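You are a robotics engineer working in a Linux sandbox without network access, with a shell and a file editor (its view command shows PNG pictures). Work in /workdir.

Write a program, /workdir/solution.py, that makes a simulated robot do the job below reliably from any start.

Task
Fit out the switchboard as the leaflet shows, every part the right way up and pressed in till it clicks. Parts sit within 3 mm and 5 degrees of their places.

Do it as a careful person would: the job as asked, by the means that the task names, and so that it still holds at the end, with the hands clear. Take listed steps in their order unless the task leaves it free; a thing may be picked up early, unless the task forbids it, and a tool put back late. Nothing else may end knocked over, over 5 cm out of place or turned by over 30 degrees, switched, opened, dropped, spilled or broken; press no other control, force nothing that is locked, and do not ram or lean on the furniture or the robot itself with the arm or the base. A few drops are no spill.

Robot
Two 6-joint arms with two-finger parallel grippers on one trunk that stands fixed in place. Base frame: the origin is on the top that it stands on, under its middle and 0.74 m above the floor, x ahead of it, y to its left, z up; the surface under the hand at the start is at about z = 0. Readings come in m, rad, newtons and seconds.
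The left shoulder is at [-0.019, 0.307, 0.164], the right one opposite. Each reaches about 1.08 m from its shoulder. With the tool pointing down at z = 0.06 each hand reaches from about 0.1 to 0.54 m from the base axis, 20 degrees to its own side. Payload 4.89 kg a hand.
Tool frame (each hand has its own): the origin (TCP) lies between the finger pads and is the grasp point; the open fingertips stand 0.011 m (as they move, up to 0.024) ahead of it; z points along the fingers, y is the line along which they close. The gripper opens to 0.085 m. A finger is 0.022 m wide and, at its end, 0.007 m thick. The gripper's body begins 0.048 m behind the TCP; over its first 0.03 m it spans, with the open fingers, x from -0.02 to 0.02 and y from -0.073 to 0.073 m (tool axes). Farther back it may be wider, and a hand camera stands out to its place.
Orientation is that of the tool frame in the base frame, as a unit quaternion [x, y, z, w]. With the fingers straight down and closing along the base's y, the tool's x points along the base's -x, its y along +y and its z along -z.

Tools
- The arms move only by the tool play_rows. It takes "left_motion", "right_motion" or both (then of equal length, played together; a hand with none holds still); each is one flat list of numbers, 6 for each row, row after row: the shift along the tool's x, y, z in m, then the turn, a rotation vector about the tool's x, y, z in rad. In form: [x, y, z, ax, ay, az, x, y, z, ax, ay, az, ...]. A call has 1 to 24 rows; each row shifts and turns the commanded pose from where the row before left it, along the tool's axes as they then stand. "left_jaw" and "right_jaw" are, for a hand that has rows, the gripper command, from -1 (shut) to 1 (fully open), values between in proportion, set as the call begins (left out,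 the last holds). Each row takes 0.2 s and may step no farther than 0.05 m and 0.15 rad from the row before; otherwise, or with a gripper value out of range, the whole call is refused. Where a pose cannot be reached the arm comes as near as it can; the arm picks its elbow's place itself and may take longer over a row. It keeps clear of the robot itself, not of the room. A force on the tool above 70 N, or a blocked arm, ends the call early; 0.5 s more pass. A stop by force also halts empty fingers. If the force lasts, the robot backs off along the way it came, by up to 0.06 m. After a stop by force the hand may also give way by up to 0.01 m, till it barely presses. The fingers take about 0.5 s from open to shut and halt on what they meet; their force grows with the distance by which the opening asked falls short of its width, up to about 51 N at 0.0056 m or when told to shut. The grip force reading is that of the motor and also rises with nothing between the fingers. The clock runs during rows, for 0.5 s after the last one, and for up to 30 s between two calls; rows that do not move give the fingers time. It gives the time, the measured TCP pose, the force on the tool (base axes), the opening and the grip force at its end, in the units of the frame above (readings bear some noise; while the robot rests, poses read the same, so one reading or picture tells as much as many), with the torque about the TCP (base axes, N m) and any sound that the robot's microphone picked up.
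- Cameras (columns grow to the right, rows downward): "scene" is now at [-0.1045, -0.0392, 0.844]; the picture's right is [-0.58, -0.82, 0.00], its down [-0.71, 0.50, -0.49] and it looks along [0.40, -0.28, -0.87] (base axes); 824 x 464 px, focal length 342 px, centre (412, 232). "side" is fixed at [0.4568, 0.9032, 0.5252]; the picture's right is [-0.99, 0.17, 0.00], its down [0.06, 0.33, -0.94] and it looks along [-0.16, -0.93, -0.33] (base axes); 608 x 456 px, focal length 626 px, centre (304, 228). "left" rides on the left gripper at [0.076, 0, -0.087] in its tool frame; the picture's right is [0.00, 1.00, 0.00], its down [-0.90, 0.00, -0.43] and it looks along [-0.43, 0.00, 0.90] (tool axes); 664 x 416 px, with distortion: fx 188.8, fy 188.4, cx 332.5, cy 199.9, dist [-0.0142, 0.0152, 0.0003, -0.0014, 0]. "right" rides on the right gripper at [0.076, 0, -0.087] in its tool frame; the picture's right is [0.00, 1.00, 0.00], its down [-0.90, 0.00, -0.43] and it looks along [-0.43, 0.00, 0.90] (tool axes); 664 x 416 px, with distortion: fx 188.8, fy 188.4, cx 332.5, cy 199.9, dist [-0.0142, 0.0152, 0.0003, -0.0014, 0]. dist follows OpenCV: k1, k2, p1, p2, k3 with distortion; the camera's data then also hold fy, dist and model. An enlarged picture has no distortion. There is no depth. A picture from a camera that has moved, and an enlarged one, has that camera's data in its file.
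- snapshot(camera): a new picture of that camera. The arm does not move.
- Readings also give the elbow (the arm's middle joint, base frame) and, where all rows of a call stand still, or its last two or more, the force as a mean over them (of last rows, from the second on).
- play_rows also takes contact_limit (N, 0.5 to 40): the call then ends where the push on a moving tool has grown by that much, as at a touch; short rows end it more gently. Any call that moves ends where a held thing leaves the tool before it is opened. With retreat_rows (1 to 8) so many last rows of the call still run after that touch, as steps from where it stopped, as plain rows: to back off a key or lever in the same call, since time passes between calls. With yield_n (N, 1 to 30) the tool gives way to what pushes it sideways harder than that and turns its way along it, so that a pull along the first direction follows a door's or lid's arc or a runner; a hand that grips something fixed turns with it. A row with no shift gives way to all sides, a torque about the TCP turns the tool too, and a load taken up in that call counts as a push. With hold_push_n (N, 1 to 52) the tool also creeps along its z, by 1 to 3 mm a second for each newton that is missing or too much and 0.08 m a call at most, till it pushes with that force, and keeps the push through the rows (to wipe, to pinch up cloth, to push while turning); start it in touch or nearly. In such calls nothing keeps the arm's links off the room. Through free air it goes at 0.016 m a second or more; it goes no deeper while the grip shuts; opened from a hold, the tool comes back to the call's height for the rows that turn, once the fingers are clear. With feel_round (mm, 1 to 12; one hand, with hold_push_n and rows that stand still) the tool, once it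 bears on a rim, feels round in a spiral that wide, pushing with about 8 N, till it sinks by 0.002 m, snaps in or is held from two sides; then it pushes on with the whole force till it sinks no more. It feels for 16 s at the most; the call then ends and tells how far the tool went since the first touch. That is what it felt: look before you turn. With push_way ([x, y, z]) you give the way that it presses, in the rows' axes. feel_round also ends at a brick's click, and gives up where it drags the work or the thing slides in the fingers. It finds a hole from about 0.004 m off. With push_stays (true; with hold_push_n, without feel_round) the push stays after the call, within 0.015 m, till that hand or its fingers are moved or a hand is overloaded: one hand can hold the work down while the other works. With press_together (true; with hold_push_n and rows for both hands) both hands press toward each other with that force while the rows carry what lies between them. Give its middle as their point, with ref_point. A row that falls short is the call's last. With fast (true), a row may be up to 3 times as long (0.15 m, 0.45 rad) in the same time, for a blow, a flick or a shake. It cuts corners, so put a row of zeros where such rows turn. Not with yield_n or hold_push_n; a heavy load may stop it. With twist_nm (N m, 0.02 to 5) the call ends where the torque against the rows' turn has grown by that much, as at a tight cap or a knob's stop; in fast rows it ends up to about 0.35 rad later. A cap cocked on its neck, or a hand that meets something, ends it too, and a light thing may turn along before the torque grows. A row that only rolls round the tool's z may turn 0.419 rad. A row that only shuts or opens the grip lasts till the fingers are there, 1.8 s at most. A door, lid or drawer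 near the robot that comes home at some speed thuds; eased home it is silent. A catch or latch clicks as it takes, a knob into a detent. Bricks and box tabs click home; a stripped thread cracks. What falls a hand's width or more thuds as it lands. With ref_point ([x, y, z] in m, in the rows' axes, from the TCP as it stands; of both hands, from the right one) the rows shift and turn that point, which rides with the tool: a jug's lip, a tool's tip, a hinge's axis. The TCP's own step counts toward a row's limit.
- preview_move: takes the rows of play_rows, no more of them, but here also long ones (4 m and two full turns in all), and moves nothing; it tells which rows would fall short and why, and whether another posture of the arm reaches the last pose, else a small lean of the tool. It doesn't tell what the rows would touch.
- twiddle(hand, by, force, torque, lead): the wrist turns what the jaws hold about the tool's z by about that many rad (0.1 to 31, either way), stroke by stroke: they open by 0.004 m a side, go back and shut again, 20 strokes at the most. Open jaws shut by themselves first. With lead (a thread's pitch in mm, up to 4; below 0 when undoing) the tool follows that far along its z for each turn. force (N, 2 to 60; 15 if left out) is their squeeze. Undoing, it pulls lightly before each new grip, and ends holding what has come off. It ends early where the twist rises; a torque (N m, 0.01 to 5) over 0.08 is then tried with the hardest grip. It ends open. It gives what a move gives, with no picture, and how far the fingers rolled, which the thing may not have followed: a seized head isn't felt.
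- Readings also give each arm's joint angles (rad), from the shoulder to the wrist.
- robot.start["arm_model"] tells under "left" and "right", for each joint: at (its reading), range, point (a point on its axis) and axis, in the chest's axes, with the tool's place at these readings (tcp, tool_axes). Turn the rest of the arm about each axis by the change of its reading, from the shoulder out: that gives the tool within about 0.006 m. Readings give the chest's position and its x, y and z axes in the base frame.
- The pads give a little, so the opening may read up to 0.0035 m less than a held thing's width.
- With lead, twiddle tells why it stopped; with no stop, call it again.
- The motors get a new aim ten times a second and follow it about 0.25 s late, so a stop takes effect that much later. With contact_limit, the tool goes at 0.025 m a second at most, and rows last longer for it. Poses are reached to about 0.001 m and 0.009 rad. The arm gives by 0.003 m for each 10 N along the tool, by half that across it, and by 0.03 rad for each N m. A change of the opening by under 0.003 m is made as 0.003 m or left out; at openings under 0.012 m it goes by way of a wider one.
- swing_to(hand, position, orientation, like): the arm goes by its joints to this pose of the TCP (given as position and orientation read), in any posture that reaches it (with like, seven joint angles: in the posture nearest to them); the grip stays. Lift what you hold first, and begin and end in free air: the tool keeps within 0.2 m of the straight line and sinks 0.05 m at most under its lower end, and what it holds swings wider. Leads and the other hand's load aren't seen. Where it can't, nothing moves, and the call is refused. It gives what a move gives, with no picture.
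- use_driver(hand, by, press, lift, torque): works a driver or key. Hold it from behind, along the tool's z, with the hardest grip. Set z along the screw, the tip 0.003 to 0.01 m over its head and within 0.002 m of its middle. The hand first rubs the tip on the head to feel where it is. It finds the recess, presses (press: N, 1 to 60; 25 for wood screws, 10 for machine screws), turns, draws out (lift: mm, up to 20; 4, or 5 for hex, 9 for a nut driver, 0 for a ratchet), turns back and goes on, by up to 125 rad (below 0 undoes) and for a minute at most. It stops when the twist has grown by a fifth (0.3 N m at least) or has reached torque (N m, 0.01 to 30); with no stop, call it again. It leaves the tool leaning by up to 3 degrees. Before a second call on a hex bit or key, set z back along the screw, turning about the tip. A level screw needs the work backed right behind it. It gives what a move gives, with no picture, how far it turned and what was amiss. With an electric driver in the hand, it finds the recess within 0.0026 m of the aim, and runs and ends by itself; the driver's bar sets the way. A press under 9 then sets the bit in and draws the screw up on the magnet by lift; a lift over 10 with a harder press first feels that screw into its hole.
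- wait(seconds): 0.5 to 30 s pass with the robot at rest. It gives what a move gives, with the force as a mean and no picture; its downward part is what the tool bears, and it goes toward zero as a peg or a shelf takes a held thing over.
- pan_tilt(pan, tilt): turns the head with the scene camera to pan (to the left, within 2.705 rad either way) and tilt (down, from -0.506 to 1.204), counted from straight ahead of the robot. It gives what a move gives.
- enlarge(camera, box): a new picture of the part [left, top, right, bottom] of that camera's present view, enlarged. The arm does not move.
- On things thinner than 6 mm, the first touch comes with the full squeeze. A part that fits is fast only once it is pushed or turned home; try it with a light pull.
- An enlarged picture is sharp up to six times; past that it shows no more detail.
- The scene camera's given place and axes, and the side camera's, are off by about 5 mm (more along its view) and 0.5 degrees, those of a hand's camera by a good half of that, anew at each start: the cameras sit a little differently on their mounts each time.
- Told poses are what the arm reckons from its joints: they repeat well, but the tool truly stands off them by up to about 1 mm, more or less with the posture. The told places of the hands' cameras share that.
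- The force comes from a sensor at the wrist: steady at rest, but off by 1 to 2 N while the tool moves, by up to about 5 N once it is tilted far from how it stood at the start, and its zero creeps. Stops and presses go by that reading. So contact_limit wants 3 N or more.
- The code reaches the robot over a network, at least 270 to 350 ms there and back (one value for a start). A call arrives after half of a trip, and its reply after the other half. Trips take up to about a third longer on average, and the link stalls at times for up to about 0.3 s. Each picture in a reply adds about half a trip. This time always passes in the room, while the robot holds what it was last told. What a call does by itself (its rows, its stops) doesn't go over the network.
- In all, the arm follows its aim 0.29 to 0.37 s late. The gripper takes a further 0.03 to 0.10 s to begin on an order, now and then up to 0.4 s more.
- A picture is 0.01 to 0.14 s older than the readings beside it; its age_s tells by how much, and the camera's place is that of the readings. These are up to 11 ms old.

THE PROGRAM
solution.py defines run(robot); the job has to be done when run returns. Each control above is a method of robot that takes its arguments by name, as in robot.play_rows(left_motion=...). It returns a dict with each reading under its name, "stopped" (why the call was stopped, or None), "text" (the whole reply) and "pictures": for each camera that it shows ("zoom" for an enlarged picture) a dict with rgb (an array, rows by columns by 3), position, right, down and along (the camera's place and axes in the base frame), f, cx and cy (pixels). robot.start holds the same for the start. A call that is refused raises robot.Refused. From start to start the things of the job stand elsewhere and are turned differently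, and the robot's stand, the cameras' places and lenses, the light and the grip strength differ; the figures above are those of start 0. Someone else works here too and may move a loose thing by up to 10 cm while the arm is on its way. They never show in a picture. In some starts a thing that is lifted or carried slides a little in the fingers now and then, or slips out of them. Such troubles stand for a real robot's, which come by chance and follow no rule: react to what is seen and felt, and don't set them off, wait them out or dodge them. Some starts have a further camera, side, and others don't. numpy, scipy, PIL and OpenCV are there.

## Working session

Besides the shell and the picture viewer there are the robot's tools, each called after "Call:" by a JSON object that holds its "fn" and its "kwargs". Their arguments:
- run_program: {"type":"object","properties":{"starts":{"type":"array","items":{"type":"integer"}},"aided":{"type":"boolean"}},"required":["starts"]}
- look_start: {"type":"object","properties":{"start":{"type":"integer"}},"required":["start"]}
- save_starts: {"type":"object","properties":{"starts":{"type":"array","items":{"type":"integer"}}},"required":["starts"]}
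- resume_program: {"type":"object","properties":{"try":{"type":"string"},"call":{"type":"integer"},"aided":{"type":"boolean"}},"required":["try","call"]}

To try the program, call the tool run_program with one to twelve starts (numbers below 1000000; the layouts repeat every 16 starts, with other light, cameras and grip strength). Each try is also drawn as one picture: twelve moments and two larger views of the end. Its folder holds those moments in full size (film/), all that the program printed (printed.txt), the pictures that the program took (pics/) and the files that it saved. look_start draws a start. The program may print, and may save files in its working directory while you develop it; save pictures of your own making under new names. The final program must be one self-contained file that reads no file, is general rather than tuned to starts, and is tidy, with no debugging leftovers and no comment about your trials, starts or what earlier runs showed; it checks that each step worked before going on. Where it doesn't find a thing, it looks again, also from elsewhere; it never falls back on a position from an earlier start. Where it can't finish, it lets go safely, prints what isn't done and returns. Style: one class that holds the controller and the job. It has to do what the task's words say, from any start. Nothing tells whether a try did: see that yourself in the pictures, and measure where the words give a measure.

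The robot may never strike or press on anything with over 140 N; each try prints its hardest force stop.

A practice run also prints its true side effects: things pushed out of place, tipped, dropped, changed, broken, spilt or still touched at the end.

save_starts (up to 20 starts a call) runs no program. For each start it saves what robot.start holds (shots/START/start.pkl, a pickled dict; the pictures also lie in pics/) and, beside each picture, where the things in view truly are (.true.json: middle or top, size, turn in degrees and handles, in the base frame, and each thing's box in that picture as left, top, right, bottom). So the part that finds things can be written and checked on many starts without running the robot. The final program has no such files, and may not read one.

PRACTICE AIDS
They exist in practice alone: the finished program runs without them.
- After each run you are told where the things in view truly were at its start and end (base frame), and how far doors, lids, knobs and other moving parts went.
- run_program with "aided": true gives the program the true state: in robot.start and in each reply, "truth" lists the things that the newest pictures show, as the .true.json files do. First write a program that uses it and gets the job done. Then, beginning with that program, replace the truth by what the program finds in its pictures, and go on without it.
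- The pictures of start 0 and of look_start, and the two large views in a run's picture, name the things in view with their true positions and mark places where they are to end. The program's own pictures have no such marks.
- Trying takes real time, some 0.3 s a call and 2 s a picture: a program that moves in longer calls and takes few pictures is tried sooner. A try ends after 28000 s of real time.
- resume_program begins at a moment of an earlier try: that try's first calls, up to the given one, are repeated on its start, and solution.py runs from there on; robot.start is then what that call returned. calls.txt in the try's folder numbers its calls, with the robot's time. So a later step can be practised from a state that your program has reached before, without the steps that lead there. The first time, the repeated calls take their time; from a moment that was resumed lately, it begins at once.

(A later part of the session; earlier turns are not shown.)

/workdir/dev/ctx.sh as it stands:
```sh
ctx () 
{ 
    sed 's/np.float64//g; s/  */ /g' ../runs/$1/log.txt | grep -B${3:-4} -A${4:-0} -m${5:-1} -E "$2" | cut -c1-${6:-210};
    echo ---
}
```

```bash
cd /workdir && cat dev/e12.py; cat runs/036*/printed.txt | head -60; cat dev/full.py dev/main.py dev/devtools.py dev/d2.py
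```

```text
def run(robot):
    s = Dev(robot); s.load('/workdir/runs/033_start49/state_06.pkl'); s.state = robot.start; s.calls = 0; s.latched = 6
    s.aim = s.told_pose(); s.note(s.aim[:3, 3] * 1e3, np.degrees(yaw_of(s.aim)), s.state['right_joint angles'], s.state['left_position'], s.state['left_elbow'])
    down = raised(s.aim, -0.05)
    for t in (down, outward(down, -4 * MM), rigid((0, 0.004, 0)) @ down, rigid((-0.004, 0, 0)) @ down, rigid((0.004, 0, 0)) @ down):
        s.note(robot.preview_move(right_motion=rows_between([s.aim, *straight(s.aim, t)]))['text'][:300])
    s.move(down, may_stop=True, contact_limit=8); s.note(s.state['text'][:60], s.state['text'][-200:])
    s.move(down, may_stop=True)
    s.shift((0, 0, 0.05))
def run(robot):
    t = time.process_time(); s = Dev(robot); s.fit_out(); s.note('cpu', time.process_time() - t)


def run(robot):
    SwitchboardFitter(robot).fit_out()


import pickle, time, os
np.set_printoptions(precision=2, suppress=True, linewidth=250)
def dump_state(s):
    return {k: v for k, v in vars(s).items() if k not in ('robot', 'state', 'log', 'count')}
class Dev(SwitchboardFitter):
    def __init__(s, robot):
        s.log = open('log.txt', 'w'); s.count = 0; s.calls = 0
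        class Counted:
            Refused = robot.Refused; start = robot.start
            def __getattr__(_, name):
                def call(**kw):
                    s.calls += 1
                    r = getattr(robot, name)(**kw)
                    if 'truth' in r: s.truth = r['truth']
                    return r
                return call
        super().__init__(Counted())
    def note(s, *w):
        print(f"[{s.calls} {s.state['time']:.0f}]", *[round(x, 2) if isinstance(x, float) and abs(x) > 0.2 else x for x in w], file=s.log, flush=True)
    def show(s, tag, view, *items):
        s.count += 1
        raw = dict(vars(view)); raw['image'] = cv2.imencode('.png', np.clip(view.image, 0, 255).astype(np.uint8))[1]
        pickle.dump((raw, [(dict(vars(k)), p) for k, p in items]), open(f'v{s.calls:04d}_{s.count:03d}_{tag}.pkl', 'wb'))
    def save(s, tag):
        pickle.dump(dump_state(s), open(f'state_{tag}.pkl', 'wb')); s.note('SAVED', tag)
    def load(s, path):
        vars(s).update(pickle.load(open(path, 'rb')))
class Dropper(Dev):
    """Dev only: lets go of parts on the way, to exercise the recovery."""
    todo = None
    def carry(s, target):
        if s.todo and s.held.chances > 0 and s.held.kind.family != 'plate':
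            s.todo = None
            way = s.route_to(target @ inverse(s.held.pose)) or route(s.aim, target @ inverse(s.held.pose), s.travel_height(target @ inverse(s.held.pose)), 0.07)
            k = int(s.rng.integers(0, len(way) - 1))
            if k: s.play(way[:k])
            s.note('DROP', s.held.name, s.held_pose()[:3, 3] * 1e3)
            s.play(way[k:k + 2], FULL_OPENING, may_stop=True); s.play([s.aim], 0, may_stop=True)
            raise RuntimeError('dropped on purpose')
        super().carry(target)
def run(robot):
    s = Dropper(robot); s.set_up(); s.rng = np.random.default_rng(int(abs(s.mount[0, 3]) * 1e8))
    chosen = {*s.rng.choice(range(1, 15), 2, replace=False), 16 + s.rng.integers(2), 18 + s.rng.integers(2)}
    try:
        for index, step in enumerate(s.steps):
            s.todo = index in chosen
            s.fit(step); s.refasten()
    except (RuntimeError, LookupError, robot.Refused) as e:
        s.note('GIVING UP', e)
    s.withdraw(); s.note('cpu', time.process_time(), 'fitted', len(s.fitted))
```

```bash
cd /workdir && cat dev/core.py dev/parts.py
```

```text
from itertools import islice, product
from types import SimpleNamespace as Record

import cv2
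import numpy as np
from scipy.optimize import least_squares
from scipy.spatial.transform import Rotation

MM = 0.001
EX, EY, EZ = np.eye(3)


# ---------------------------------------------------------------- geometry

def unit(v):
    return v / np.maximum(np.linalg.norm(v, axis=-1, keepdims=True), 1e-12)


def wrap(angle, period=2 * np.pi):
    return (angle + period / 2) % period - period / 2


def rigid(shift=(0, 0, 0), turn=(0, 0, 0)):
    """The 4 x 4 pose with this shift and this rotation vector."""
    pose = np.eye(4)
    pose[:3, :3] = cv2.Rodrigues(np.array(turn, float))[0]
    pose[:3, 3] = shift
    return pose


def flat(x, y, z, yaw=0.0):
    return rigid((x, y, z), (0, 0, yaw))


def inverse(pose):
    back = np.eye(4)
    back[:3, :3] = pose[:3, :3].T
    back[:3, 3] = -pose[:3, :3].T @ pose[:3, 3]
    return back


def twist(pose):
    """Shift and rotation vector of a pose, as six numbers."""
    return np.r_[pose[:3, 3], Rotation.from_matrix(pose[:3, :3]).as_rotvec()]


def apply(pose, points):
    return np.asarray(points, float) @ pose[:3, :3].T + pose[:3, 3]


def yaw_of(pose):
    return np.arctan2(pose[1, 0], pose[0, 0])


def project(view, points):
    local = apply(inverse(view.pose), points)
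    return view.f * local[..., :2] / np.maximum(local[..., 2:], 1e-3) + view.centre


def back_project(view, pixels, height):
    """Where the rays of these pixels meet the level plane at this height."""
    slopes = (np.asarray(pixels, float) - view.centre) / view.f
    rays = np.concatenate([slopes, np.ones_like(slopes[..., :1])], -1) @ view.pose[:3, :3].T
    eye = view.pose[:3, 3]
    return eye + rays * (height - eye[2]) / np.minimum(rays[..., 2:], -1e-3)


def sample(image, pixels):
    """Bilinear samples of an image at an (n, m, 2) array of pixels."""
    return cv2.remap(image, pixels.astype(np.float32), None, cv2.INTER_LINEAR,
                     borderMode=cv2.BORDER_REPLICATE)


def hidden(points, eye, solids, grow=0.0):
    """Which points lie behind one of the solids, each a (pose, rows of low and high corner)."""
    result = np.zeros(len(points), bool)
    for pose, boxes in solids:
        back = inverse(pose)
        start = apply(back, points)[:, None]
        way = apply(back, eye) - start
        way[np.abs(way) < 1e-9] = 1e-9
        low, high = (boxes[:, :3] - grow - start) / way, (boxes[:, 3:] + grow - start) / way
        enter, leave = np.minimum(low, high).max(-1), np.maximum(low, high).min(-1)
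        result |= ((enter < leave) & (leave > 0) & (enter < 1)).any(1)
    return result


# ------------------------------------------------------------- edge models
# An edge model is an array of samples. Each row holds a point, the edge's direction, the
# normals of the two faces that meet there, the radius that rounds it, the length it stands
# for and whether the picture has to brighten (1) or darken (-1) outward across it. The
# builders take millimetres.

def edge(start, end, face, side, radius=0.0, step=2.0, contrast=0):
    start, end, face, side = (np.array(v, float) for v in (start, end, face, side))
    length = np.linalg.norm(end - start)
    count = max(1, int(length / step))
    points = start + np.outer((np.arange(count) + 0.5) / count, end - start) - radius * (face + side)
    rest = np.r_[unit(end - start), face, side, radius * MM, length / count * MM, contrast]
    return np.c_[points * MM, np.tile(rest, (count, 1))]


def outline(x, y, width, length, z, face=1, inward=False, corner=0.6, **style):
    """The four level edges of a block's top (face 1) or bottom (-1), or of a window."""
    rows = []
    for side, along, reach, span in ((EX, EY, width, length), (EY, EX, length, width)):
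        for sign in (1, -1):
            middle, half = np.array([x, y, z]) + sign * side * reach / 2, along * (span / 2 - corner)
            rows.append(edge(middle - half, middle + half, face * EZ,
                             -sign * side if inward else sign * side, **style))
    return np.vstack(rows)


def uprights(x, y, width, length, low, high, radius=0.0, step=2.0):
    return np.vstack([edge((x + i * width / 2, y + j * length / 2, low),
                           (x + i * width / 2, y + j * length / 2, high), i * EX, j * EY, radius, step)
                      for i in (1, -1) for j in (1, -1)])


def circle(x, y, z, radius, face=1):
    """The top (face 1) or bottom (-1) rim of an upright cylinder, or a painted dot."""
    count = int(np.clip(4 * radius, 8, 40))
    angles = 2 * np.pi * np.arange(count) / count
    out = np.c_[np.cos(angles), np.sin(angles), np.zeros(count)]
    return np.c_[((x, y, z) + radius * out) * MM, np.cross(EZ, out), np.tile(face * EZ, (count, 1)), out,
                 np.tile((0, min(2 * np.pi / count, 0.35) * radius * MM, 0), (count, 1))]


def flanks(x, y, low, high, radius):
    """The two lines along which an upright cylinder is seen against its background."""
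    ends, none = ((x, y, low), (x, y, high)), np.zeros(3)
    return np.vstack([edge(*ends, none, none, radius, 1.0), edge(*ends[::-1], none, none, radius, 1.0)])


def dome(z, radius):
    """The line along which the upper half of a ball is seen against its background."""
    rows = circle(0, 0, z, radius)
    rows[:, :3], rows[:, 6:12], rows[:, 12] = z * MM * EZ, np.r_[0, 0, 0, EZ], radius * MM
    return rows


def block(x, y, width, length, low, high):
    return np.array([x - width / 2, y - length / 2, low, x + width / 2, y + length / 2, high]) * MM


def visible_edges(view, model, pose, solids=()):
    """The samples of a model that a view shows: points in the model's frame, pixels, outward normals."""
    eye = apply(inverse(pose), view.pose[:3, 3])
    points, along, face, side = (model.edges[:, i:i + 3] for i in (0, 3, 6, 9))
    sight = unit(eye - points)
    facing, siding = (face * sight).sum(1), (side * sight).sum(1)
    round_flank = ~face.any(1)
    across = unit(np.cross(along, sight))
    inward = (across * (face + side)).sum(1) < 0
    across[inward] *= -1
    along = np.where(inward[:, None], -along, along)
    crease = (facing > 0) & (siding > 0)
    points = points + model.edges[:, 12:13] * np.where(crease[:, None], unit(face + side), across)
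    keep = np.where(round_flank, ~inward, (facing > 0.08) | (siding > 0.15))
    keep &= np.abs((along * sight).sum(1)) < 0.93
    keep &= ~(crease & (np.minimum(facing, siding) < 0.04))
    keep[keep] = ~hidden(points[keep] + sight[keep] * MM, eye, [(np.eye(4), model.inner)], -0.3 * MM)
    world = apply(pose, points)
    pixels = project(view, world)
    size = np.array(view.image.shape[1::-1])
    keep &= ((pixels > 4) & (pixels < size - 5)).all(1)
    keep[keep] = ~hidden(world[keep], view.pose[:3, 3], list(solids) + view.solids, 0.8 * MM)
    points, world, pixels = points[keep], world[keep], pixels[keep]
    stride = project(view, world + (along[keep] * model.edges[keep, 13:14]) @ pose[:3, :3].T) - pixels
    trust = np.where(crease[keep] & (model.edges[keep, 12] > 0), 0.25, 1.0)
    scale = view.f / apply(inverse(view.pose), world)[:, 2]
    return Record(points=points, pixels=pixels, stride=stride, trust=trust, scale=scale, keep=keep,
                  normal=unit(stride[:, ::-1] * (-1, 1)), contrast=model.edges[keep, 14:])


def edge_strength(view, seen, reach):
    """Colour gradient across each seen edge sample, at each whole pixel within the reach."""
    offsets = np.arange(-reach - 1, reach + 2)
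    line = seen.pixels[:, None] + offsets[:, None] * seen.normal[:, None]
    profile = np.mean([sample(view.image, line + share * seen.stride[:, None])
                       for share in (-0.4, -0.2, 0, 0.2, 0.4)], 0)
    rise = profile[:, 2:] - profile[:, :-2]
    slope = np.linalg.norm(rise, axis=-1) * (rise.sum(-1) * seen.contrast >= 0)
    return slope * 110 / (cv2.dilate(profile[:, 1:-1].mean(-1), np.ones((1, 13))) + 30)


def match_edges(view, model, pose, solids, reach):
    """Pair the model's visible samples with the picture's edges within the reach (metres)."""
    seen = visible_edges(view, model, pose, solids)
    if len(seen.points) == 0:
        seen.found, seen.weight = seen.pixels, seen.trust
        return seen
    limit = np.maximum(reach * seen.scale, 1.5)
    span = int(limit.max()) + 2
    strength = edge_strength(view, seen, span)
    offsets = np.arange(-span + 1, span)
    left, middle, right = strength[:, :-2], strength[:, 1:-1], strength[:, 2:]
    peaks = (middle >= left) & (middle > right) & (np.abs(offsets) <= limit[:, None] + 0.5)
    merit = peaks * middle * np.exp(-(offsets / limit[:, None]) ** 2)
    best, rows = merit.argmax(1), np.arange(len(merit))
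    left, middle, right = left[rows, best], middle[rows, best], right[rows, best]
    shift = offsets[best] + 0.5 * (left - right) / np.minimum(left - 2 * middle + right, -1e-6)
    clear = merit[rows, best] > 0
    seen.found = seen.pixels + np.where(clear, shift, 0)[:, None] * seen.normal
    seen.weight = clear * seen.trust * np.clip((middle - 2.5) / 6, 0, 1)
    return seen


def edge_errors(view, seen, pose):
    """Distance in metres of each matched sample from its edge in the picture."""
    return ((project(view, apply(pose, seen.points)) - seen.found) * seen.normal).sum(1) / seen.scale


def edge_slopes(view, seen, pose):
    """How each sample's distance changes with a small shift and turn in the model's frame."""
    slopes = (seen.pixels - view.centre) / view.f
    push = np.c_[seen.normal, -(slopes * seen.normal).sum(1)] @ view.pose[:3, :3].T @ pose[:3, :3]
    return np.c_[push, np.cross(seen.points, push)]


def search_poses(view, model, pose, solids, moves, slack=0.15 * MM, most=1):
    """Of many small moves in the model's frame, take those that lay most edges on edges."""
    seen = visible_edges(view, model, pose, solids)
    if len(seen.points) < 8:
        return [pose]
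    slopes = (edge_slopes(view, seen, pose).T * seen.scale).astype(np.float32)
    span = min(int(np.abs(moves[::len(moves) // 500 + 1] @ slopes).max()) + 2, 150)
    strength = np.tanh(np.maximum(edge_strength(view, seen, span) - 2, 0) / 12).astype(np.float32)
    strength = cv2.dilate(strength, np.ones((1, 2 * int(slack * np.median(seen.scale) + 0.5) + 1)))
    some = np.arange(0, len(strength), len(strength) // 300 + 1)
    scores = np.concatenate([
        strength[some, np.clip(batch.astype(np.float32) @ slopes[:, some] + span + 0.5, 0, 2 * span).astype(int)]
        @ seen.trust[some] for batch in np.array_split(moves, len(moves) // 4000 + 1)])
    best = []
    for move in moves[np.argsort(-scores)[:300]]:
        if len(best) < most and all(np.std((move - other) @ slopes / seen.scale) > 2 * slack for other in best):
            best.append(move)
    return [pose @ rigid(move[:3], move[3:]) for move in best]


def search_pose(view, model, pose, solids, moves):
    return search_poses(view, model, pose, solids, moves)[0]


def move_grid(*ranges):
    """All combinations of moves; each range is (direction as six numbers, extent, step)."""
    steps = [np.arange(-round(extent / step), round(extent / step) + 1) * step for _, extent, step in ranges]
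    amounts = np.stack(np.meshgrid(*steps), -1).reshape(-1, len(ranges))
    return amounts @ np.array([direction for direction, _, _ in ranges], float)


def refine_pose(views, model, pose, spread, solids=(), reaches=(0.9, 0.6, 0.4, 0.35), prior=None):
    """Fit a pose to the edges in the views; spread is the prior's deviation in the model's frame."""
    prior = pose if prior is None else prior
    stiffness = np.diag(1 / np.square(spread))
    support = count = 0
    for reach in reaches:
        matches = [(view, match_edges(view, model, pose, solids, reach * MM)) for view in views]
        matches = [(view, seen) for view, seen in matches if len(seen.points)]
        if not matches:
            return Record(pose=pose, support=0.0, count=0)
        weight = np.concatenate([seen.weight for _, seen in matches])
        slopes = np.vstack([edge_slopes(view, seen, pose) for view, seen in matches])
        grain = np.concatenate([np.maximum(0.3 * reach * MM, 0.4 / seen.scale) for _, seen in matches])
        for _ in range(4):
            errors = np.concatenate([edge_errors(view, seen, pose) for view, seen in matches])
            robust = weight / (1 + (errors / grain) ** 2) / (3 * grain) ** 2
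            step = np.linalg.solve(slopes.T * robust @ slopes + stiffness,
                                   -slopes.T @ (robust * errors) - stiffness @ twist(inverse(prior) @ pose))
            pose = pose @ rigid(step[:3], step[3:])
        count = sum(seen.trust.sum() for _, seen in matches)
        support = (weight * (np.abs(errors) < 2 * grain)).sum() / count
    return Record(pose=pose, support=support, count=count)


def rectify(view, pose, half_width, half_length, pitch):
    """The picture as it lies on the x-y plane of a pose: x to the right, y upward."""
    xs, ys = np.arange(-half_width, half_width, pitch), np.arange(half_length, -half_length, -pitch)
    grid = np.stack([*np.meshgrid(xs + pitch / 2, ys - pitch / 2), np.zeros((len(ys), len(xs)))], -1)
    return sample(view.image, project(view, apply(pose, grid)))


# --------------------------------------------------------------- the parts
# A part's frame has its origin under its middle, x along the rows and y toward its top.
# A paint is the log of brightness, of red over green and of blue over green, less the table's.

PAINTS = {
    'table': (0, 0, 0), 'white': (0.75, 0.14, 0.04), 'cream': (0.65, 0.16, -0.07),
    'grey': (0.33, 0.12, 0.09), 'slate': (0.07, 0.1, 0.11), 'dark': (-0.45, 0.12, 0.09),
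    'black': (-1.0, 0.12, 0.09), 'red': (0.0, 1.0, 0.02),
    'yellow': (0.31, 0.29, -0.8), 'green': (-0.18, -0.9, -0.67), 'blue': (0.07, -0.28, 0.52),
    'orange': (0.12, 0.62, -1.0), 'pink': (0.2, 0.49, 0.12),
}
UNIT = 22.37
ROW_Y = 30
FRAME_TOP = 14
FACE_LOW, FACE_TOP = 22, 30
PIN_LENGTH = 16
KNOB_BORE = 3.3
NO_EDGES = np.zeros((0, 15))


def dot(paint, x, y, z, radius):
    edges = circle(x, y, z, radius)
    return Record(paint=paint, corners=edges[:, :3], edges=edges)


def patch(paint, x, y, z, width, length, edges=None, **style):
    corners = np.array([(x + i * width / 2, y + j * length / 2, z)
                        for i, j in ((1, 1), (-1, 1), (-1, -1), (1, -1))]) * MM
    return Record(paint=paint, corners=corners,
                  edges=outline(x, y, width, length, z, **style) if edges is None else edges)


def lettering(paint, y, width):
    return patch(paint, 0, y, FACE_TOP, width, 2, NO_EDGES)


def make_kind(family, size, marks, edges=(), inner=(), turns=2, underside=()):
    """A kind of part. Its first mark is its face; turns is how many ways that outline fits."""
    edges, inner = np.vstack([mark.edges for mark in marks] + list(edges)), np.array(inner)
    return Record(family=family, size=np.array(size) * MM, marks=marks, turns=turns, inner=inner, edges=edges,
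                  all_round=Record(edges=np.vstack([edges, *underside]), inner=inner))


def make_module(units, paint, marks, edges=(), inner=(), height=FACE_TOP):
    width = units * UNIT - 0.6
    body = width - 1.9
    edges = [*edges, outline(0, 0, width, 45, FACE_LOW, -1, radius=0.6),
             uprights(0, 0, width, 45, FACE_LOW + 1, FACE_TOP - 1, 0.6),
             uprights(0, 0, body, 38, 3.5, FACE_LOW - 1), outline(0, 0, body, 38, 3, -1)]
    inner = [*inner, block(0, 0, width, 45, FACE_LOW, FACE_TOP), block(0, 0, body, 38, 3, FACE_LOW)]
    face = patch(paint, 0, 0, FACE_TOP, width, 45, radius=0.6, contrast=paint == 'dark')
    return make_kind('module', (width, 45, height), [face, *marks], edges, inner, 2 * units,
                     [outline(0, 0, body - 2.6, 35.4, 0, -1)])


def make_switch(paint, bar):
    paddle = [edge((side * 9.05, -19, 33.8), (side * 9.05, 19, 31.3), EZ, side * EX) for side in (1, -1)]
    paddle.append(edge((-9, -19, 33.8), (9, -19, 33.8), EZ, -EY))
    return make_module(1, paint, [patch(bar, 0, 12.85, 31.7, 10, 3.6, corner=0.3, step=1)], paddle,
                       [block(0, y, 18.1, 9.5, FACE_TOP, 32.5 - y / 15) for y in (-14.25, -4.75, 4.75, 14.25)], 33.8)


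def make_regulator(paint, dots, word):
    angles = np.radians(205 - 46 * np.arange(6))
    marks = [dot(dots, 17.25 * np.cos(angle), 17.25 * np.sin(angle), FACE_TOP, 1.2 + 0.25 * index)
             for index, angle in enumerate(angles)]
    return make_module(2, paint, [*marks, lettering('slate', -18.5, word)],
                       [circle(0, 0, 38.6, 2.9)], [block(0, 0, 5, 5, FACE_TOP, 39)], 40)


def make_socket(paint):
    return make_module(2, paint, [dot('dark', 0, 13, FACE_TOP, 3.7)] + [
        mark for side in (1, -1)
        for mark in (dot('dark', side * 8.2, 3, FACE_TOP, 2.35), dot('black', side * 9.5, -7, FACE_TOP, 2.9))])


def make_knob(paint, radius):
    return make_kind('knob', (2 * radius, 2 * radius, 16), [dot(paint, 0, 0, 14, radius)],
                     [circle(0, 0, 16, radius - 2), flanks(0, 0, 1, 13, radius), circle(0, 0, 0, radius, -1)],
                     [block(0, 0, 1.4 * radius, 1.4 * radius, 0, 14)], 1, [circle(0, 0, 0, KNOB_BORE, -1)])


def make_plug(paint, width, length, high, marks, edges=(), inner=(), height=None):
    return make_kind('plug', (width, length, height or high),
                     [patch(paint, 0, 0, high, width, length, radius=4.3, corner=4.3, contrast=paint == 'dark'), *marks],
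                     [uprights(0, 0, width, length, 4.3, high - 4.3, 4.3),
                      outline(0, 0, width, length, 0, -1, radius=4.3, corner=4.3), *edges],
                     [block(0, 0, width - 2.6, length - 2.6, 1.3, high - 1.3), *inner], 1,
                     [flanks(x, 0, 2 - PIN_LENGTH, -1, 2) for x in (-9.5, 9.5)])


def make_plate(paint, width, length, high, thick, windows, rail, marks=()):
    face = patch(paint, 0, 0, high, width, length, radius=0.5, corner=7, step=4)
    holes = [patch('table', x, y, high, wide, long, inward=True, step=4) for x, y, wide, long in windows]
    far, end = windows[0][1] + windows[0][3] / 2, max(x + wide / 2 for x, _, wide, _ in windows)
    bars = [(0, 0, width, rail)]
    for side in (1, -1):
        bars += [(0, side * (far + length / 2) / 2, width, length / 2 - far),
                 (side * (end + width / 2) / 2, 0, width / 2 - end, length)]
    lower = [outline(x, y, wide, long, high - thick, -1, inward=True, step=4) for x, y, wide, long in windows]
    return make_kind('plate', (width, length, high), [face, *holes, *marks], lower,
                     [block(*bar, high - thick, high) for bar in bars], 2 if marks else 1)


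def make_box():
    rim = patch('white', 0, 0, BOX_RIM, 244.6, 144.5, radius=0.9, corner=7, step=4, contrast=-1)
    edges = [outline(0, 0, 244.6, 144.5, 8, -1, corner=7, step=4, contrast=-1)]
    walls = [wall for side in (1, -1) for wall in (block(side * 120, 0, 4, 144, 0, BOX_RIM - 0.4),
                                                   block(0, side * 70, 244, 4, 0, BOX_RIM - 0.4))]
    return make_kind('box', (244, 144, BOX_RIM), [rim], edges, walls, 1)


def slots():
    """Each module of the leaflet, in its order, with its middle on the grid frame."""
    for y, row in ((ROW_Y, TOP_ROW), (-ROW_Y, BOTTOM_ROW)):
        left = -4.5 * UNIT
        for name in row:
            width = UNIT * round(KINDS[name].size[0] / MM / UNIT)
            yield name, left + width / 2, y
            left += width


def make_frame():
    windows = []
    for name, x, y in slots():
        half = KINDS[name].size[0] / MM / 2 - 0.45
        left, right = max(x - half, -99.6), min(x + half, 99.6)
        windows.append(((left + right) / 2, y, right - left, 39))
    arrow = Record(paint='yellow', edges=NO_EDGES,
                   corners=np.array([(-10, 54, FRAME_TOP), (10, 54, FRAME_TOP), (0, 66, FRAME_TOP)]) * MM)
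    return make_plate('slate', 240, 140, FRAME_TOP, 4, windows, 21, [arrow])


BOX_RIM = 54.2
TOP_ROW = ('pilot lamp', 'rocker switch', 'rocker switch', 'rocker switch', 'bell push',
           'fan regulator', 'dimmer')
BOTTOM_ROW = ('power switch', 'white socket', 'rocker switch', 'rocker switch', 'charging port',
              'power switch', 'grey socket')
KINDS = {
    'box': make_box(),
    'cover plate': make_plate('cream', 252, 152, 12, 6, [(0, y, 201.8, 46) for y in (ROW_Y, -ROW_Y)], 14),
    'rocker switch': make_switch('white', 'dark'),
    'power switch': make_switch('red', 'white'),
    'pilot lamp': make_module(1, 'white', [patch('green', 0, 7.5, 32.5, 15, 19, radius=1, corner=1),
                                           lettering('slate', -13, 16)],
                              inner=[block(0, 7.5, 14, 18, FACE_TOP, 32.3)], height=32.5),
    'bell push': make_module(1, 'yellow', [dot('dark', 0, -6, 31.8, 8.45), lettering('slate', 13, 15)], height=33),
    'charging port': make_module(1, 'dark', [patch('white', 0, 5.4, 30.3, 14.4, 7.4, step=1),
                                             patch('blue', 0, 5.4, 30.3, 12.1, 5.1, step=1),
                                             lettering('white', -12, 12)]),
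    'fan regulator': make_regulator('white', 'blue', 12),
    'dimmer': make_regulator('grey', 'orange', 18),
    'white socket': make_socket('white'),
    'grey socket': make_socket('grey'),
    'blue knob': make_knob('blue', 13.85),
    'orange knob': make_knob('orange', 11.9),
    'night light': make_plug('pink', 36, 34, 18.8, [patch('white', 0, 0, 26, 27, 27, NO_EDGES)],
                             [dome(27.5, 15), flanks(0, 0, 20, 27, 15), circle(0, 0, 18.8, 15, -1)],
                             [block(0, 0, *sides, 17, 33) for sides in ((21, 21), (27, 10), (10, 27))], 42.5),
    'phone adaptor': make_plug('dark', 35.6, 21.5, 42.3, [patch('white', 0, 0, 42.3, 13.4, 6, step=1),
                                                          patch('dark', 0, 0, 42.3, 11.4, 4, NO_EDGES)]),
}
KINDS['grid frame'] = make_frame()


def make_step(name, place, hover, catch, proud, within_grasp=0, squareness=(20, 20, 12), spot=None, straddle=0):
    """A part's seat in the box; the heights over it to aim from, to let go under and to press from; how square
    it has to hang (mrad); where to press it, and how wide to keep the fingers for that."""
    spot = (0, 0, KINDS[name].size[2] / MM) if spot is None else spot
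    return Record(name=name, kind=KINDS[name], shift=np.array(place) * MM, hover=hover * MM, catch=catch * MM,
                  proud=proud * MM, within_grasp=within_grasp * MM, squareness=np.array(squareness) / 1000, spot=np.array(spot) * MM,
                  straddle=straddle * MM)


def leaflet():
    """The steps of the leaflet in their order."""
    steps = [make_step('grid frame', (0, 0, 44), 25, 12, 3, 0, (8, 5, 2.5))]
    faces = {}
    for name, x, y in slots():
        faces[name] = np.array([x, y, 36 + FACE_TOP])
        style = dict(spot=(0, 0, FACE_TOP), straddle=16) if name in ('fan regulator', 'dimmer') else {}
        steps.append(make_step(name, (x, y, 36), 37, 16, 17, 6, **style))
    return steps + [
        make_step('cover plate', (0, 0, 52), 17, 13, 6, 6, (12, 8, 2.5), (0, 3.5, 12)),
        make_step('blue knob', faces['fan regulator'] + (0, 0, 1), 22, 5, 6, 0, (20, 20, 999)),
        make_step('orange knob', faces['dimmer'] + (0, 0, 1), 22, 5, 6, 0, (20, 20, 999)),
        make_step('phone adaptor', faces['grey socket'] + (0, -7, 0), 28, 12, 12),
        make_step('night light', faces['white socket'] + (0, -7, 0), 28, 12, 12, spot=(0, 0, 42.5))]
```

```bash
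cd /workdir && cat dev/detect.py dev/stray.py
```

```text
# ---------------------------------------------------------- finding things

SHIFT_X, SHIFT_Y, SHIFT_Z, TURN_X, TURN_Y, TURN_Z = np.eye(6)
WORK_AREA = np.array([(0.0, -1.1), (0.62, 0.2)])
LEAST_MERIT = 0.2
LEAST_EVIDENCE = 0.58
REST_Y, REST_TOP = 114, 21.6


def log_colours(image):
    logs = np.log(image + 6)
    return np.dstack([logs.mean(-1), logs[..., 0] - logs[..., 1], logs[..., 2] - logs[..., 1]])


def pixel_grid(view):
    return np.dstack(np.meshgrid(*map(np.arange, view.image.shape[1::-1])))


def table_tint(views):
    """The commonest tint on the work area, which is the table's."""
    tints = []
    for view in views:
        ground = back_project(view, pixel_grid(view), 0)[..., :2]
        inside = ((ground > WORK_AREA[0]) & (ground < WORK_AREA[1])).all(-1)
        tints.append(cv2.GaussianBlur(log_colours(view.image), (0, 0), 2)[inside][::5, 1:])
    counts, *steps = np.histogram2d(*np.vstack(tints).T, bins=120, range=[(-0.6, 0.6)] * 2)
    peak = np.unravel_index(cv2.GaussianBlur(counts, (0, 0), 1.5).argmax(), counts.shape)
    return np.array([step[index] + 0.005 for step, index in zip(steps, peak)])


def table_mask(view, tint, tolerance):
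    tints = cv2.GaussianBlur(log_colours(view.image), (0, 0), 2.1)[..., 1:]
    return (np.linalg.norm(tints - tint, axis=-1) < tolerance).astype(np.float32)


def find_leaflet(views, tint):
    """A staircase of blocks round the leaflet, which leans back from the line where it begins to hide the table."""
    xs, ys = np.arange(0.4, 0.57, 0.004), np.arange(-0.85, 0.05, 0.004)
    ground = np.dstack([*np.meshgrid(xs, ys), np.zeros((len(ys), len(xs)))])
    bare = sum(cv2.remap(table_mask(view, tint, 0.08), project(view, ground).astype(np.float32), None, cv2.INTER_LINEAR)
               for view in views)
    hiding = cv2.medianBlur((bare < 0.5).astype(np.uint8), 5)
    depth = np.cumprod(hiding[:, ::-1], 1).sum(1)
    rows = np.nonzero(depth > 3)[0]
    rows = max(np.split(rows, np.nonzero(np.diff(rows) > 3)[0] + 1), key=len)
    if len(rows) < 40:
        return []
    dx, dy, x, y = cv2.fitLine(np.c_[xs[-depth[rows]], ys[rows]], cv2.DIST_L1, 0, 1e-5, 1e-3)[:, 0]
    middle, length = ys[rows].mean(), np.ptp(ys[rows]) / MM + 20
    pose = flat(x + dx / dy * (middle - y), middle, 0, -np.arctan(dx / dy))
    levels = (0, 20, 45, 75, 115, 170, 310)
    return [(pose, np.array([block(145 + 0.55 * low, 0, 300, length, low, high) for low, high in zip(levels, levels[1:])]))]


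def paint_map(view, tint):
    """Each pixel's log colour, less that of the table near it."""
    colours, table = log_colours(cv2.GaussianBlur(view.image, (0, 0), 0.7)), table_mask(view, tint, 0.05)
    sums = cv2.resize(np.dstack([colours[..., 0] * table, table]), None, fx=1 / 8, fy=1 / 8,
                      interpolation=cv2.INTER_AREA)
    sums = cv2.GaussianBlur(sums, (0, 0), 4) + 0.01 * sums.mean((0, 1)) + 1e-9
    brightness = cv2.resize(sums[..., 0] / sums[..., 1], table.shape[::-1])
    return (colours - np.dstack([brightness, np.broadcast_to(tint, (*table.shape, 2))])).astype(np.float32)


def paint_share(paints, name):
    """For each pixel, the odds that it shows this paint rather than the table or anything else."""
    paint = np.array(PAINTS[name], np.float32)
    chroma = 0.06 + 0.25 * np.linalg.norm(paint[1:] - PAINTS['grey'][1:])
    own = np.exp(-0.5 * (((paints - paint) / (0.25, chroma, chroma)) ** 2).sum(-1))
    table = np.exp(-0.5 * ((paints / (0.3, 0.05, 0.05)) ** 2).sum(-1))
    return (own / (own + table + 0.08)).astype(np.float32)


def fill(canvas, corners, value):
    cv2.fillPoly(canvas, [np.rint(corners * 16).astype(np.int32)], value, cv2.LINE_8, 4)


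def stencil(kind, yaw, pitch):
    """Weights that reward the face's paint on the face, and fine it around the face and in its windows."""
    half = int(np.hypot(*kind.size[:2]) / 2 / pitch) + 5
    face, plain = np.zeros((2, 6 * half + 3, 6 * half + 3), np.float32)
    turn = flat(0, 0, 0, yaw)
    for index, mark in enumerate(kind.marks):
        corners = apply(turn, mark.corners)[:, :2] * (3, -3) / pitch + 3 * half + 1
        if index == 0 or mark.paint == 'table':
            fill(face, corners, float(index == 0))
        fill(plain, corners, float(index == 0))
    ring = cv2.dilate(face, cv2.getStructuringElement(cv2.MORPH_ELLIPSE, (19, 19))) - face
    weights = plain / plain.sum() - ring / ring.sum()
    return 9 * cv2.resize(weights, (2 * half + 1,) * 2, interpolation=cv2.INTER_AREA)


def rough_places(view, paints, kind):
    """Upright poses at which the view shows this kind's outline in its paint, the likeliest first."""
    height = kind.marks[0].corners[0, 2] + (REST_TOP * MM if kind.family == 'plug' else 0)
    pitch = np.clip(kind.size[:2].max() / 30, 1.3 * MM, 4 * MM)
    ground = back_project(view, pixel_grid(view)[::15, ::15], height).reshape(-1, 3)[:, :2]
    low, high = np.maximum(ground.min(0), WORK_AREA[0]), np.minimum(ground.max(0), WORK_AREA[1])
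    if (high - low < 10 * pitch).any():
        return []
    xs, ys = np.arange(low[0], high[0], pitch), np.arange(high[1], low[1], -pitch)
    pixels = project(view, np.dstack([*np.meshgrid(xs, ys), np.full((len(ys), len(xs)), height)]))
    share = cv2.GaussianBlur(paint_share(paints, kind.marks[0].paint), (0, 0),
                             0.3 * pitch * view.f / (view.pose[2, 3] - height))
    share = cv2.remap(share, pixels.astype(np.float32), None, cv2.INTER_LINEAR)
    lopsided = len(kind.marks) > 1 and kind.turns == 2
    span = 1 if kind.family == 'knob' else 90 if kind.turns == 4 else 360 if lopsided else 180
    yaws = np.radians(np.arange(0, span, 10 if kind.size[0] < 0.1 else 5) - 90)
    scores = np.array([cv2.filter2D(share, -1, stencil(kind, yaw, pitch), borderType=cv2.BORDER_CONSTANT)
                       for yaw in yaws])
    best = scores.max(0)
    reach = int(kind.size[:2].min() / pitch) | 1
    rows, columns = np.nonzero((best > 0.27) & (best == cv2.dilate(best, np.ones((reach, reach)))))
    found = [Record(score=best[row, column],
                    pose=flat(xs[column], ys[row], height - kind.marks[0].corners[0, 2],
                              yaws[scores[:, row, column].argmax()]))
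             for row, column in zip(rows, columns)]
    return sorted(found, key=lambda place: -place.score)


def likeness(view, kind, pose, solids=()):
    """How well the marks on a face agree with the picture, from -1 to 1; None if too little shows."""
    outlines = [project(view, apply(pose, mark.corners)) for mark in kind.marks]
    size = np.array(view.image.shape[1::-1])
    low, high = (np.clip(bound, 0, size).astype(int) for bound in (outlines[0].min(0), outlines[0].max(0) + 1))
    if (high - low < 8).any():
        return None
    drawn = np.full((*(high - low)[::-1], 3), PAINTS[kind.marks[0].paint], np.float32)
    face = np.zeros(drawn.shape[:2], np.uint8)
    middle = kind.marks[0].corners.mean(0)
    inset = middle + (kind.marks[0].corners - middle) * (1 - 4.5 * MM / kind.size)
    fill(face, project(view, apply(pose, inset)) - low, 1)
    for mark, corners in zip(kind.marks[1:], outlines[1:]):
        fill(drawn, corners - low, PAINTS[mark.paint])
    rows, columns = np.nonzero(face)
    level = Record(**{**vars(view), 'pose': inverse(pose) @ view.pose})
    points = apply(pose, back_project(level, np.c_[columns, rows] + low, middle[2]))
    clear = ~hidden(points, view.pose[:3, 3], list(solids) + view.solids, MM)
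    if clear.sum() < 0.4 * cv2.contourArea(outlines[0].astype(np.float32)):
        return None
    blur = max(1.0, 0.4 * MM * view.f / np.linalg.norm(pose[:3, 3] - view.pose[:3, 3]))
    seen = log_colours(view.image[low[1]:high[1], low[0]:high[0]])
    pair = [cv2.GaussianBlur(image, (0, 0), sigma)[rows[clear], columns[clear]]
            for image, sigma in ((drawn, np.hypot(blur, 0.6)), (seen, 0.7 * blur))]
    slopes = np.c_[np.ones(clear.sum()), rows[clear], columns[clear]]
    pair = [(values - slopes @ np.linalg.lstsq(slopes, values, rcond=None)[0]).ravel() for values in pair]
    return float(unit(pair[0]) @ unit(pair[1]))


def shows_bore(view, kind, pose):
    """Whether a part that was fitted as standing is a knob on its head."""
    underside = Record(size=kind.size, marks=[kind.marks[0], dot('black', 0, 0, 16, KNOB_BORE)])
    return kind.family == 'knob' and (likeness(view, underside, pose) or 0) > 0.3


def evidence(view, kind, fit):
    """How much speaks for a fit: the share of its edges that show, and the marks on its face."""
    alike = likeness(view, kind, fit.pose) if len(kind.marks) > 1 else None
    return fit.support + max(alike or 0, 0) / 2 - shows_bore(view, kind, fit.pose)


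def level_moves(kind, extent, turn):
    """Moves in a part's own plane, in steps that its edges can tell apart."""
    step = max(0.4 * MM, extent / 10)
    ranges = [(SHIFT_X, extent, step), (SHIFT_Y, extent, step)]
    if kind.family != 'knob':
        ranges.append((TURN_Z, turn, max(2 * step / kind.size[:2].max(), turn / 6)))
    return move_grid(*ranges)


def fit_level(views, kind, pose, extent, turn, solids=(), lift=0.3 * MM):
    """Fit a part that lies level within this extent and turn of a pose."""
    for share in (1, 0.3) if extent > 3 * MM else (1,):
        pose = search_pose(views[0], kind, pose, solids, level_moves(kind, extent * share, turn * share))
    if lift > 0.5 * MM:
        moves = move_grid(*[(way, 2 * lift, 0.4 * MM) for way in (SHIFT_X, SHIFT_Y, SHIFT_Z)])
        pose = search_pose(views[0], kind, pose, solids, moves)
    spin = 1e-5 if kind.family == 'knob' else 0.05
    grain = max(1.0, 1.5e3 * np.linalg.norm(pose[:3, 3] - views[0].pose[:3, 3]) / views[0].f)
    return refine_pose(views, kind, pose, (3 * MM, 3 * MM, lift, 1e-4, 1e-4, spin), solids,
                       np.array([0.9, 0.6, 0.45, 0.4]) * grain)


def recognise(view, name, place):
    """Fit a kind at a rough place, turn it the way its marks lie and rate the result."""
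    kind = KINDS[name]
    extent, turn = (3 * MM, 0.12) if kind.size[0] < 0.1 else (7 * MM, 0.06)
    fit = fit_level([view], kind, place.pose, extent, turn)
    alike = 0 if shows_bore(view, kind, fit.pose) else 0.7
    if len(kind.marks) > 1:
        ways = [fit.pose @ flat(0, 0, 0, 2 * np.pi * way / kind.turns) for way in range(kind.turns)]
        rates = [likeness(view, kind, way) or 0 for way in ways]
        fit, alike = fit_level([view], kind, ways[np.argmax(rates)], extent / 3, turn / 3), max(rates)
    return Record(name=name, pose=fit.pose, merit=max(alike, 0) * np.sqrt(place.score * fit.support))


def footprint(thing, grow=0.0):
    size = KINDS[thing.name].size[:2] + 2 * grow
    return tuple(thing.pose[:2, 3] / MM), tuple(size / MM), np.degrees(yaw_of(thing.pose))


def overlap(first, second):
    return cv2.rotatedRectangleIntersection(first, second)[0] != cv2.INTERSECT_NONE


def find_things(views, tint, names, solids=()):
    """The things of this list of names that stand in the views and not behind the solids, the surest first."""
    found = []
    for view in views:
        paints = paint_map(view, tint)
        for name in set(names):
            kind = KINDS[name]
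            places = [place for place in rough_places(view, paints, kind)
                      if not hidden(apply(place.pose, [kind.size * EZ]), view.pose[:3, 3], solids)[0]]
            most = names.count(name) + 3 * (kind.size[0] < 0.1)
            found += [recognise(view, name, place) for place in places[:most]]
    kept, missing = [], list(names)
    for thing in sorted(found, key=lambda thing: -thing.merit):
        if thing.merit > LEAST_MERIT and thing.name in missing and not any(
                overlap(footprint(thing, -4 * MM), footprint(other, -4 * MM)) for other in kept):
            kept.append(thing)
            missing.remove(thing.name)
    return kept


# ------------------------------------------------- finding a part that fell

BINS = 8
CELL = 2 * MM
LEAST_SHARE = 0.57


def direction_bins(normals):
    return np.rint(np.arctan2(normals[..., 1], normals[..., 0]) * BINS / np.pi).astype(int) % BINS


def aimed_view(view, point, half, pitch):
    """What a view shows round a point, as a camera aimed at that point would show it at this scale."""
    way, size = point - view.pose[:3, 3], int(half / pitch)
    right = unit(np.cross(view.pose[:3, 1], way))
    pose = view.pose.copy()
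    pose[:3, :3] = np.c_[right, np.cross(unit(way), right), unit(way)]
    grid = np.dstack(np.meshgrid(*[np.arange(-size, size + 1) * pitch] * 2))
    return Record(image=sample(view.image, project(view, point + grid @ pose[:3, :2].T)), pose=pose,
                  f=np.linalg.norm(way) / pitch, centre=np.array([size, size]), solids=view.solids)


def strange_edges(view, scene, width):
    """For each direction and pixel, how clearly an edge shows that nothing in the known scene accounts for."""
    across, down = (cv2.Sobel(view.image, cv2.CV_32F, *order) / 4 for order in ((1, 0), (0, 1)))
    slopes = np.array([np.linalg.norm(np.cos(angle) * across + np.sin(angle) * down, axis=-1)
                       for angle in np.pi * np.arange(BINS) / BINS])
    slopes *= 110 / (cv2.dilate(view.image.mean(-1), np.ones((9, 9))) + 30)
    edges = (np.tanh(np.maximum(slopes - 3, 0) / 10) * (slopes > 0.9 * slopes.max(0))).astype(np.float32)
    for model, pose in scene.models:
        seen = visible_edges(view, model, pose)
        strokes = np.rint(np.stack([seen.pixels - seen.stride, seen.pixels + seen.stride], 1)).astype(np.int32)
        for index in range(BINS):
            cv2.polylines(edges[index], strokes[np.abs(wrap(direction_bins(seen.normal) - index, BINS)) < 2],
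                          False, 0, width)
    ground = back_project(view, pixel_grid(view)[::3, ::3], 0)
    masked = hidden(ground.reshape(-1, 3), view.pose[:3, 3], scene.solids + view.solids, 3 * MM)
    return edges * (1 - cv2.resize(masked.reshape(ground.shape[:2]).astype(np.float32), edges.shape[:0:-1]))


def on_switchboard(box, points):
    return (np.abs(apply(inverse(box), points)[..., :2]) < KINDS['box'].size[:2] / 2).all(-1)


def odd_spots(views, scene, size):
    """The points of the work area round which the views show the most strange edges, the oddest first."""
    pitch = 5 * MM
    grid = np.dstack(np.meshgrid(*[np.arange(*bounds, pitch) for bounds in WORK_AREA.T], 0.015)).reshape(-1, 3)
    grid[:, 2] += BOX_RIM * MM * on_switchboard(scene.box, grid)
    total, count = np.zeros((2, len(grid)))
    for view in views:
        pixels, distance = project(view, grid), np.linalg.norm(grid - view.pose[:3, 3], axis=1)
        shown = ((pixels > 10) & (pixels < np.array(view.image.shape[1::-1]) - 10)).all(1)
        shown &= ~hidden(grid, view.pose[:3, 3], [(scene.box, KINDS['box'].inner), *view.solids])
        scale = view.f / np.median(distance[shown]) if shown.any() else 1
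        density = cv2.GaussianBlur(strange_edges(view, scene, int(3 * MM * scale) + 2).max(0), (0, 0), size / 3 * scale)
        total += shown * sample(density, pixels[None])[0]
        count += shown
    oddness, spots = total / (count + 0.5), []
    while len(spots) < 16:
        spots.append(grid[oddness.argmax()])
        oddness = oddness * (np.linalg.norm((grid - spots[-1])[:, :2], axis=1) > 0.035)
    return spots


def templates(kind, distance):
    """The part's edges as they look from this distance, for attitudes all round, on a grid of cells."""
    count, middle = 20 if kind.family == 'knob' else 240, kind.size * EZ / 2
    heights, spins = 1 - (2 * np.arange(count) + 1) / count, 2.39996 * np.arange(count)
    camera = Record(pose=np.eye(4), f=distance / CELL, centre=np.array([50, 50]), solids=[], image=np.empty((100, 100)))
    rolls = np.array([flat(0, 0, 0, roll) for roll in np.radians(np.arange(0, 360, 12))])
    for height, spin in zip(heights, spins):
        pose = rigid((0, 0, distance), (0, np.arccos(height), 0)) @ rigid(-middle, (0, 0, spin))
        seen = visible_edges(camera, kind.all_round, pose)
        pixels, normals = (vectors @ rolls[:, :2, :2].transpose(0, 2, 1)
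                           for vectors in (seen.pixels - camera.centre, seen.normal))
        yield Record(poses=rolls @ pose, cells=np.rint(pixels).astype(int), bins=direction_bins(normals),
                     weights=(np.linalg.norm(seen.stride, axis=1) * np.sqrt(seen.trust)).astype(np.float32))


def scan(view, edges, kind, reach):
    """Poses near the middle of an aimed view in which a part would account for its strange edges, the best first."""
    distance = view.f * CELL / 4
    cells = np.array([cv2.dilate(layer, np.ones((7, 7)))[::4, ::4] for layer in edges]) - 0.35
    steps, middle = int(reach / CELL), len(cells[0]) // 2
    windows = np.lib.stride_tricks.sliding_window_view(cells, (2 * steps + 1,) * 2, (1, 2))
    windows = np.ascontiguousarray(windows).reshape(*windows.shape[:3], -1)
    found = []
    for template in templates(kind, distance):
        rows, columns = (np.clip(template.cells[..., axis] + middle - steps, 0, len(windows[0]) - 1) for axis in (1, 0))
        scores = template.weights @ windows[template.bins, rows, columns]
        roll, place = np.unravel_index(scores.argmax(), scores.shape)
        shift = (np.array(divmod(place, 2 * steps + 1))[::-1] - steps) * CELL
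        found.append((scores.max(), view.pose @ rigid((*shift, 0)) @ template.poses[roll]))
    return [pose for _, pose in sorted(found, key=lambda pair: -pair[0])]


def account(views, maps, kind, pose):
    """The share of a part's edges that lie on strange edges of the views, and the length that they account for."""
    hits = length = 0
    for view, edges in zip(views, maps):
        seen = visible_edges(view, kind.all_round, pose)
        weights = np.linalg.norm(seen.stride, axis=1) / seen.scale * np.sqrt(seen.trust)
        columns, rows = np.rint(seen.pixels).astype(int).T
        hits, length = hits + weights @ edges[direction_bins(seen.normal), rows, columns], length + weights.sum()
    return hits / max(length, MM), hits - 0.35 * length


def fit_fallen(views, scene, kind, point):
    """The pose, whichever way up, of a part that lies near a point in views from several sides."""
    views = [aimed_view(view, point, 0.06, CELL / 4) for view in views]
    maps = [strange_edges(view, scene, 5) for view in views]
    loose = [np.array([cv2.dilate(layer, np.ones((7, 7))) for layer in edges]) for edges in maps]
    starts = []
    for view, edges in zip(views, maps):
        for pose in scan(view, edges, kind, 0.022)[:20]:
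            ray = unit(apply(pose, kind.size * EZ / 2) - view.pose[:3, 3])
            along = [rigid(depth * ray) @ pose for depth in np.arange(-0.03, 0.031, 0.005)]
            starts.append(max(((account(views, loose, kind, pose)[1], pose) for pose in along), key=lambda pair: pair[0]))
    fits = []
    for _, pose in sorted(starts, key=lambda pair: -pair[0])[:16]:
        fit = refine_pose(views, kind.all_round, pose, [5 * MM] * 3 + [0.2] * 3, reaches=(3, 3, 2, 1.5, 1, 0.8))
        fit.share, fit.length = account(views, maps, kind, fit.pose)
        fits.append(fit)
    best = max(fits, key=lambda fit: fit.length)
    if kind.family == 'knob':
        over = rigid(kind.size * EZ, np.pi * EX)
        best.pose = best.pose @ over if best.pose[2, 2] < -0.7 else best.pose
        if best.pose[2, 2] > 0.7 and np.mean([shows_bore(view, kind, best.pose) for view in views]) >= 0.5:
            best.pose = best.pose @ over
        best.pose = best.pose @ flat(0, 0, 0, np.arctan2(best.pose[2, 1], best.pose[2, 0]))
    return best
```

```bash
cd /workdir/dev && cat ../runs/036*/log.txt | cut -c1-420; . ./ctx.sh; ctx 033_start49 'fell short' 14 8 2 260
```

```text
[0 378] [91.   27.4  89.67] 94.21 [1.199, 0.075, 0.0, 2.208, 2.283, 1.571, 2.697] [0.3498, 0.3802, 0.4197] [-0.1361, 0.3429, 0.5329]
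[0 378] right hand would fall short: row 2 (row 2: the arm would meet the robot's body; short by 0.019 m and 0.0 rad; no clear posture reaches the last pose from here)
[0 378] right hand would fall short: row 2 (row 2: the arm would meet the robot's body; short by 0.021 m and 0.0 rad; no clear posture reaches the last pose from here)
[0 378] right hand would fall short: row 2 (row 2: the arm would meet the robot's body; short by 0.006 m and 0.0 rad; no clear posture reaches the last pose from here; it does with the tool turned by [0.175, 0.192, 0.0] rad about the base axes)
[0 378] right hand would fall short: row 2 (row 2: the arm would meet the robot's body; short by 0.024 m and 0.0 rad; no clear posture reaches the last pose from here)
[0 378] every row is in reach
[1 382] play 2 {'contact_limit': 8} miss [  0.01  -0.2  -19.     0.     0.     0.  ] F [0.3, 0.6, 1.1] open 0.0543 
[1 382] TEXT  | 
[1 382] time: 382.0
left_position: [0.3498, 0.3802, 0.4197]
left_ori rad)
right joints allow a turn about the tool's z of: [0.349, -1.396]
chest position: [-0.0, 0.0, 0.164]
chest axes: [[1.0, 0.0, 0.0], [0.0, 1.0, 0.0], [0.0, 0.0, 1.0]]
head pan, tilt: [-0.805, 1.091]
[2 383] play 1 {} miss [  0.11  -0.19 -19.1    0.     0.     0.  ] F [-0.1, 0.3, 0.9] open 0.0543 
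[2 383] TEXT  | 
[3 385] play 2 {} miss [-0.4  -0.03  0.2  -0.1   2.83  0.  ] F [-0.2, 0.6, 0.4] open 0.0543 
[223 364] play 1 {'contact_limit': 15} miss [-0.07 0. 0.03 -1.5 -2.25 -3.98] F [-0.6, 0.0, 0.7] open 0.0 
[224 365] play 4 {} miss [ 0.35 -0.3 -2.55 -1.5 -2.25 -3.98] F [-1.4, 0.2, 6.7] open 0.0 
[225 367] play 4 {} miss [ 0.53 -0.4 -6.21 -1.77 -4.51 -2. ] F [-2.0, 1.5, 19.4] open 0.0 
[226 369] play 4 {} miss [ 1.23 -0.2 -9.19 -1.77 -4.51 -2. ] F [-3.3, 2.3, 29.3] open 0.0 heard: snap
[226 369] pressed 6.55 [-3.3, 2.3, 29.3] True
[227 370] play 1 {} miss [-0.21 -0.1 -0.37 2.46 -0.27 -3.43] F [0.1, 0.4, 1.5] open 0.0 
[228 371] play 1 {} miss [ 0.14 0.2 0.25 4.44 1.71 -3.15] F [-0.9, -0.1, -0.1] open 0.0 
[228 371] SAVED 06
[228 371] == 6 fan regulator
[230 371] grip (180, 0, (0.0), (0.0))
[232 377] play 15 {'right_jaw': 0.2705882352941176} miss [-0.58 -0.84 0.26 0.1 -2.83 -1.3 ] F [-0.2, 0.0, 0.5] open 0.0543 
[233 377] pick fan regulator [ 0.67 -0.53 -0.27 0. 0. -1.65] 0.98 [1.36 0.4 0.8 0.45]
[234 380] play 2 {'contact_limit': 8} miss [ -0.23 -0.12 -17.81 -0. -0. -2.95] F [-0.1, 0.2, 0.8] open 0.0543 
[234 380] TEXT | 
[234 380] TROUBLE the hand fell short
[234 380] == 6 fan regulator
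[235 382] play 1 {} miss [ 0.1 0.01 -0.1 0. 0. 0. ] F [-0.3, 0.1, 0.8] open 0.0543 
[236 383] play 1 {'right_jaw': 0.371764705882353} miss [0.1 0.01 0. 0. 0. 0. ] F [-0.1, -0.2, 0.9] open 0.0585 
[237 384] play 2 {} miss [ 0.18 0.31 0.1 -0.1 2.83 -1.36] F [-0.1, 0.1, 0.1] open 0.0585 
[239 390] play 23 {'right_jaw': 1.0} miss [-0.1 -0.4 0.33 0. 2.83 -0. ] F [0.0, 0.3, 0.2] open 0.0851 
[242 393] play 5 {'right_jaw': 1.0} miss [-0.6 0. -0.47 1.41 -1.41 -0. ] F [-0.1, 0.3, 0.6] open 0.0851 
[245 396] play 6 {'right_jaw': 1.0} miss [-0. 0. 0.13 -2.83 -5.66 -0. ] F [-0.1, 0.6, 0.3] open 0.0851 
[248 399] play 6 {'right_jaw': 1.0} miss [-0.6 -0.3 -0.47 2.83 0. -1.41] F [-0.1, -0.2, 0.1] open 0.0851 
---
```

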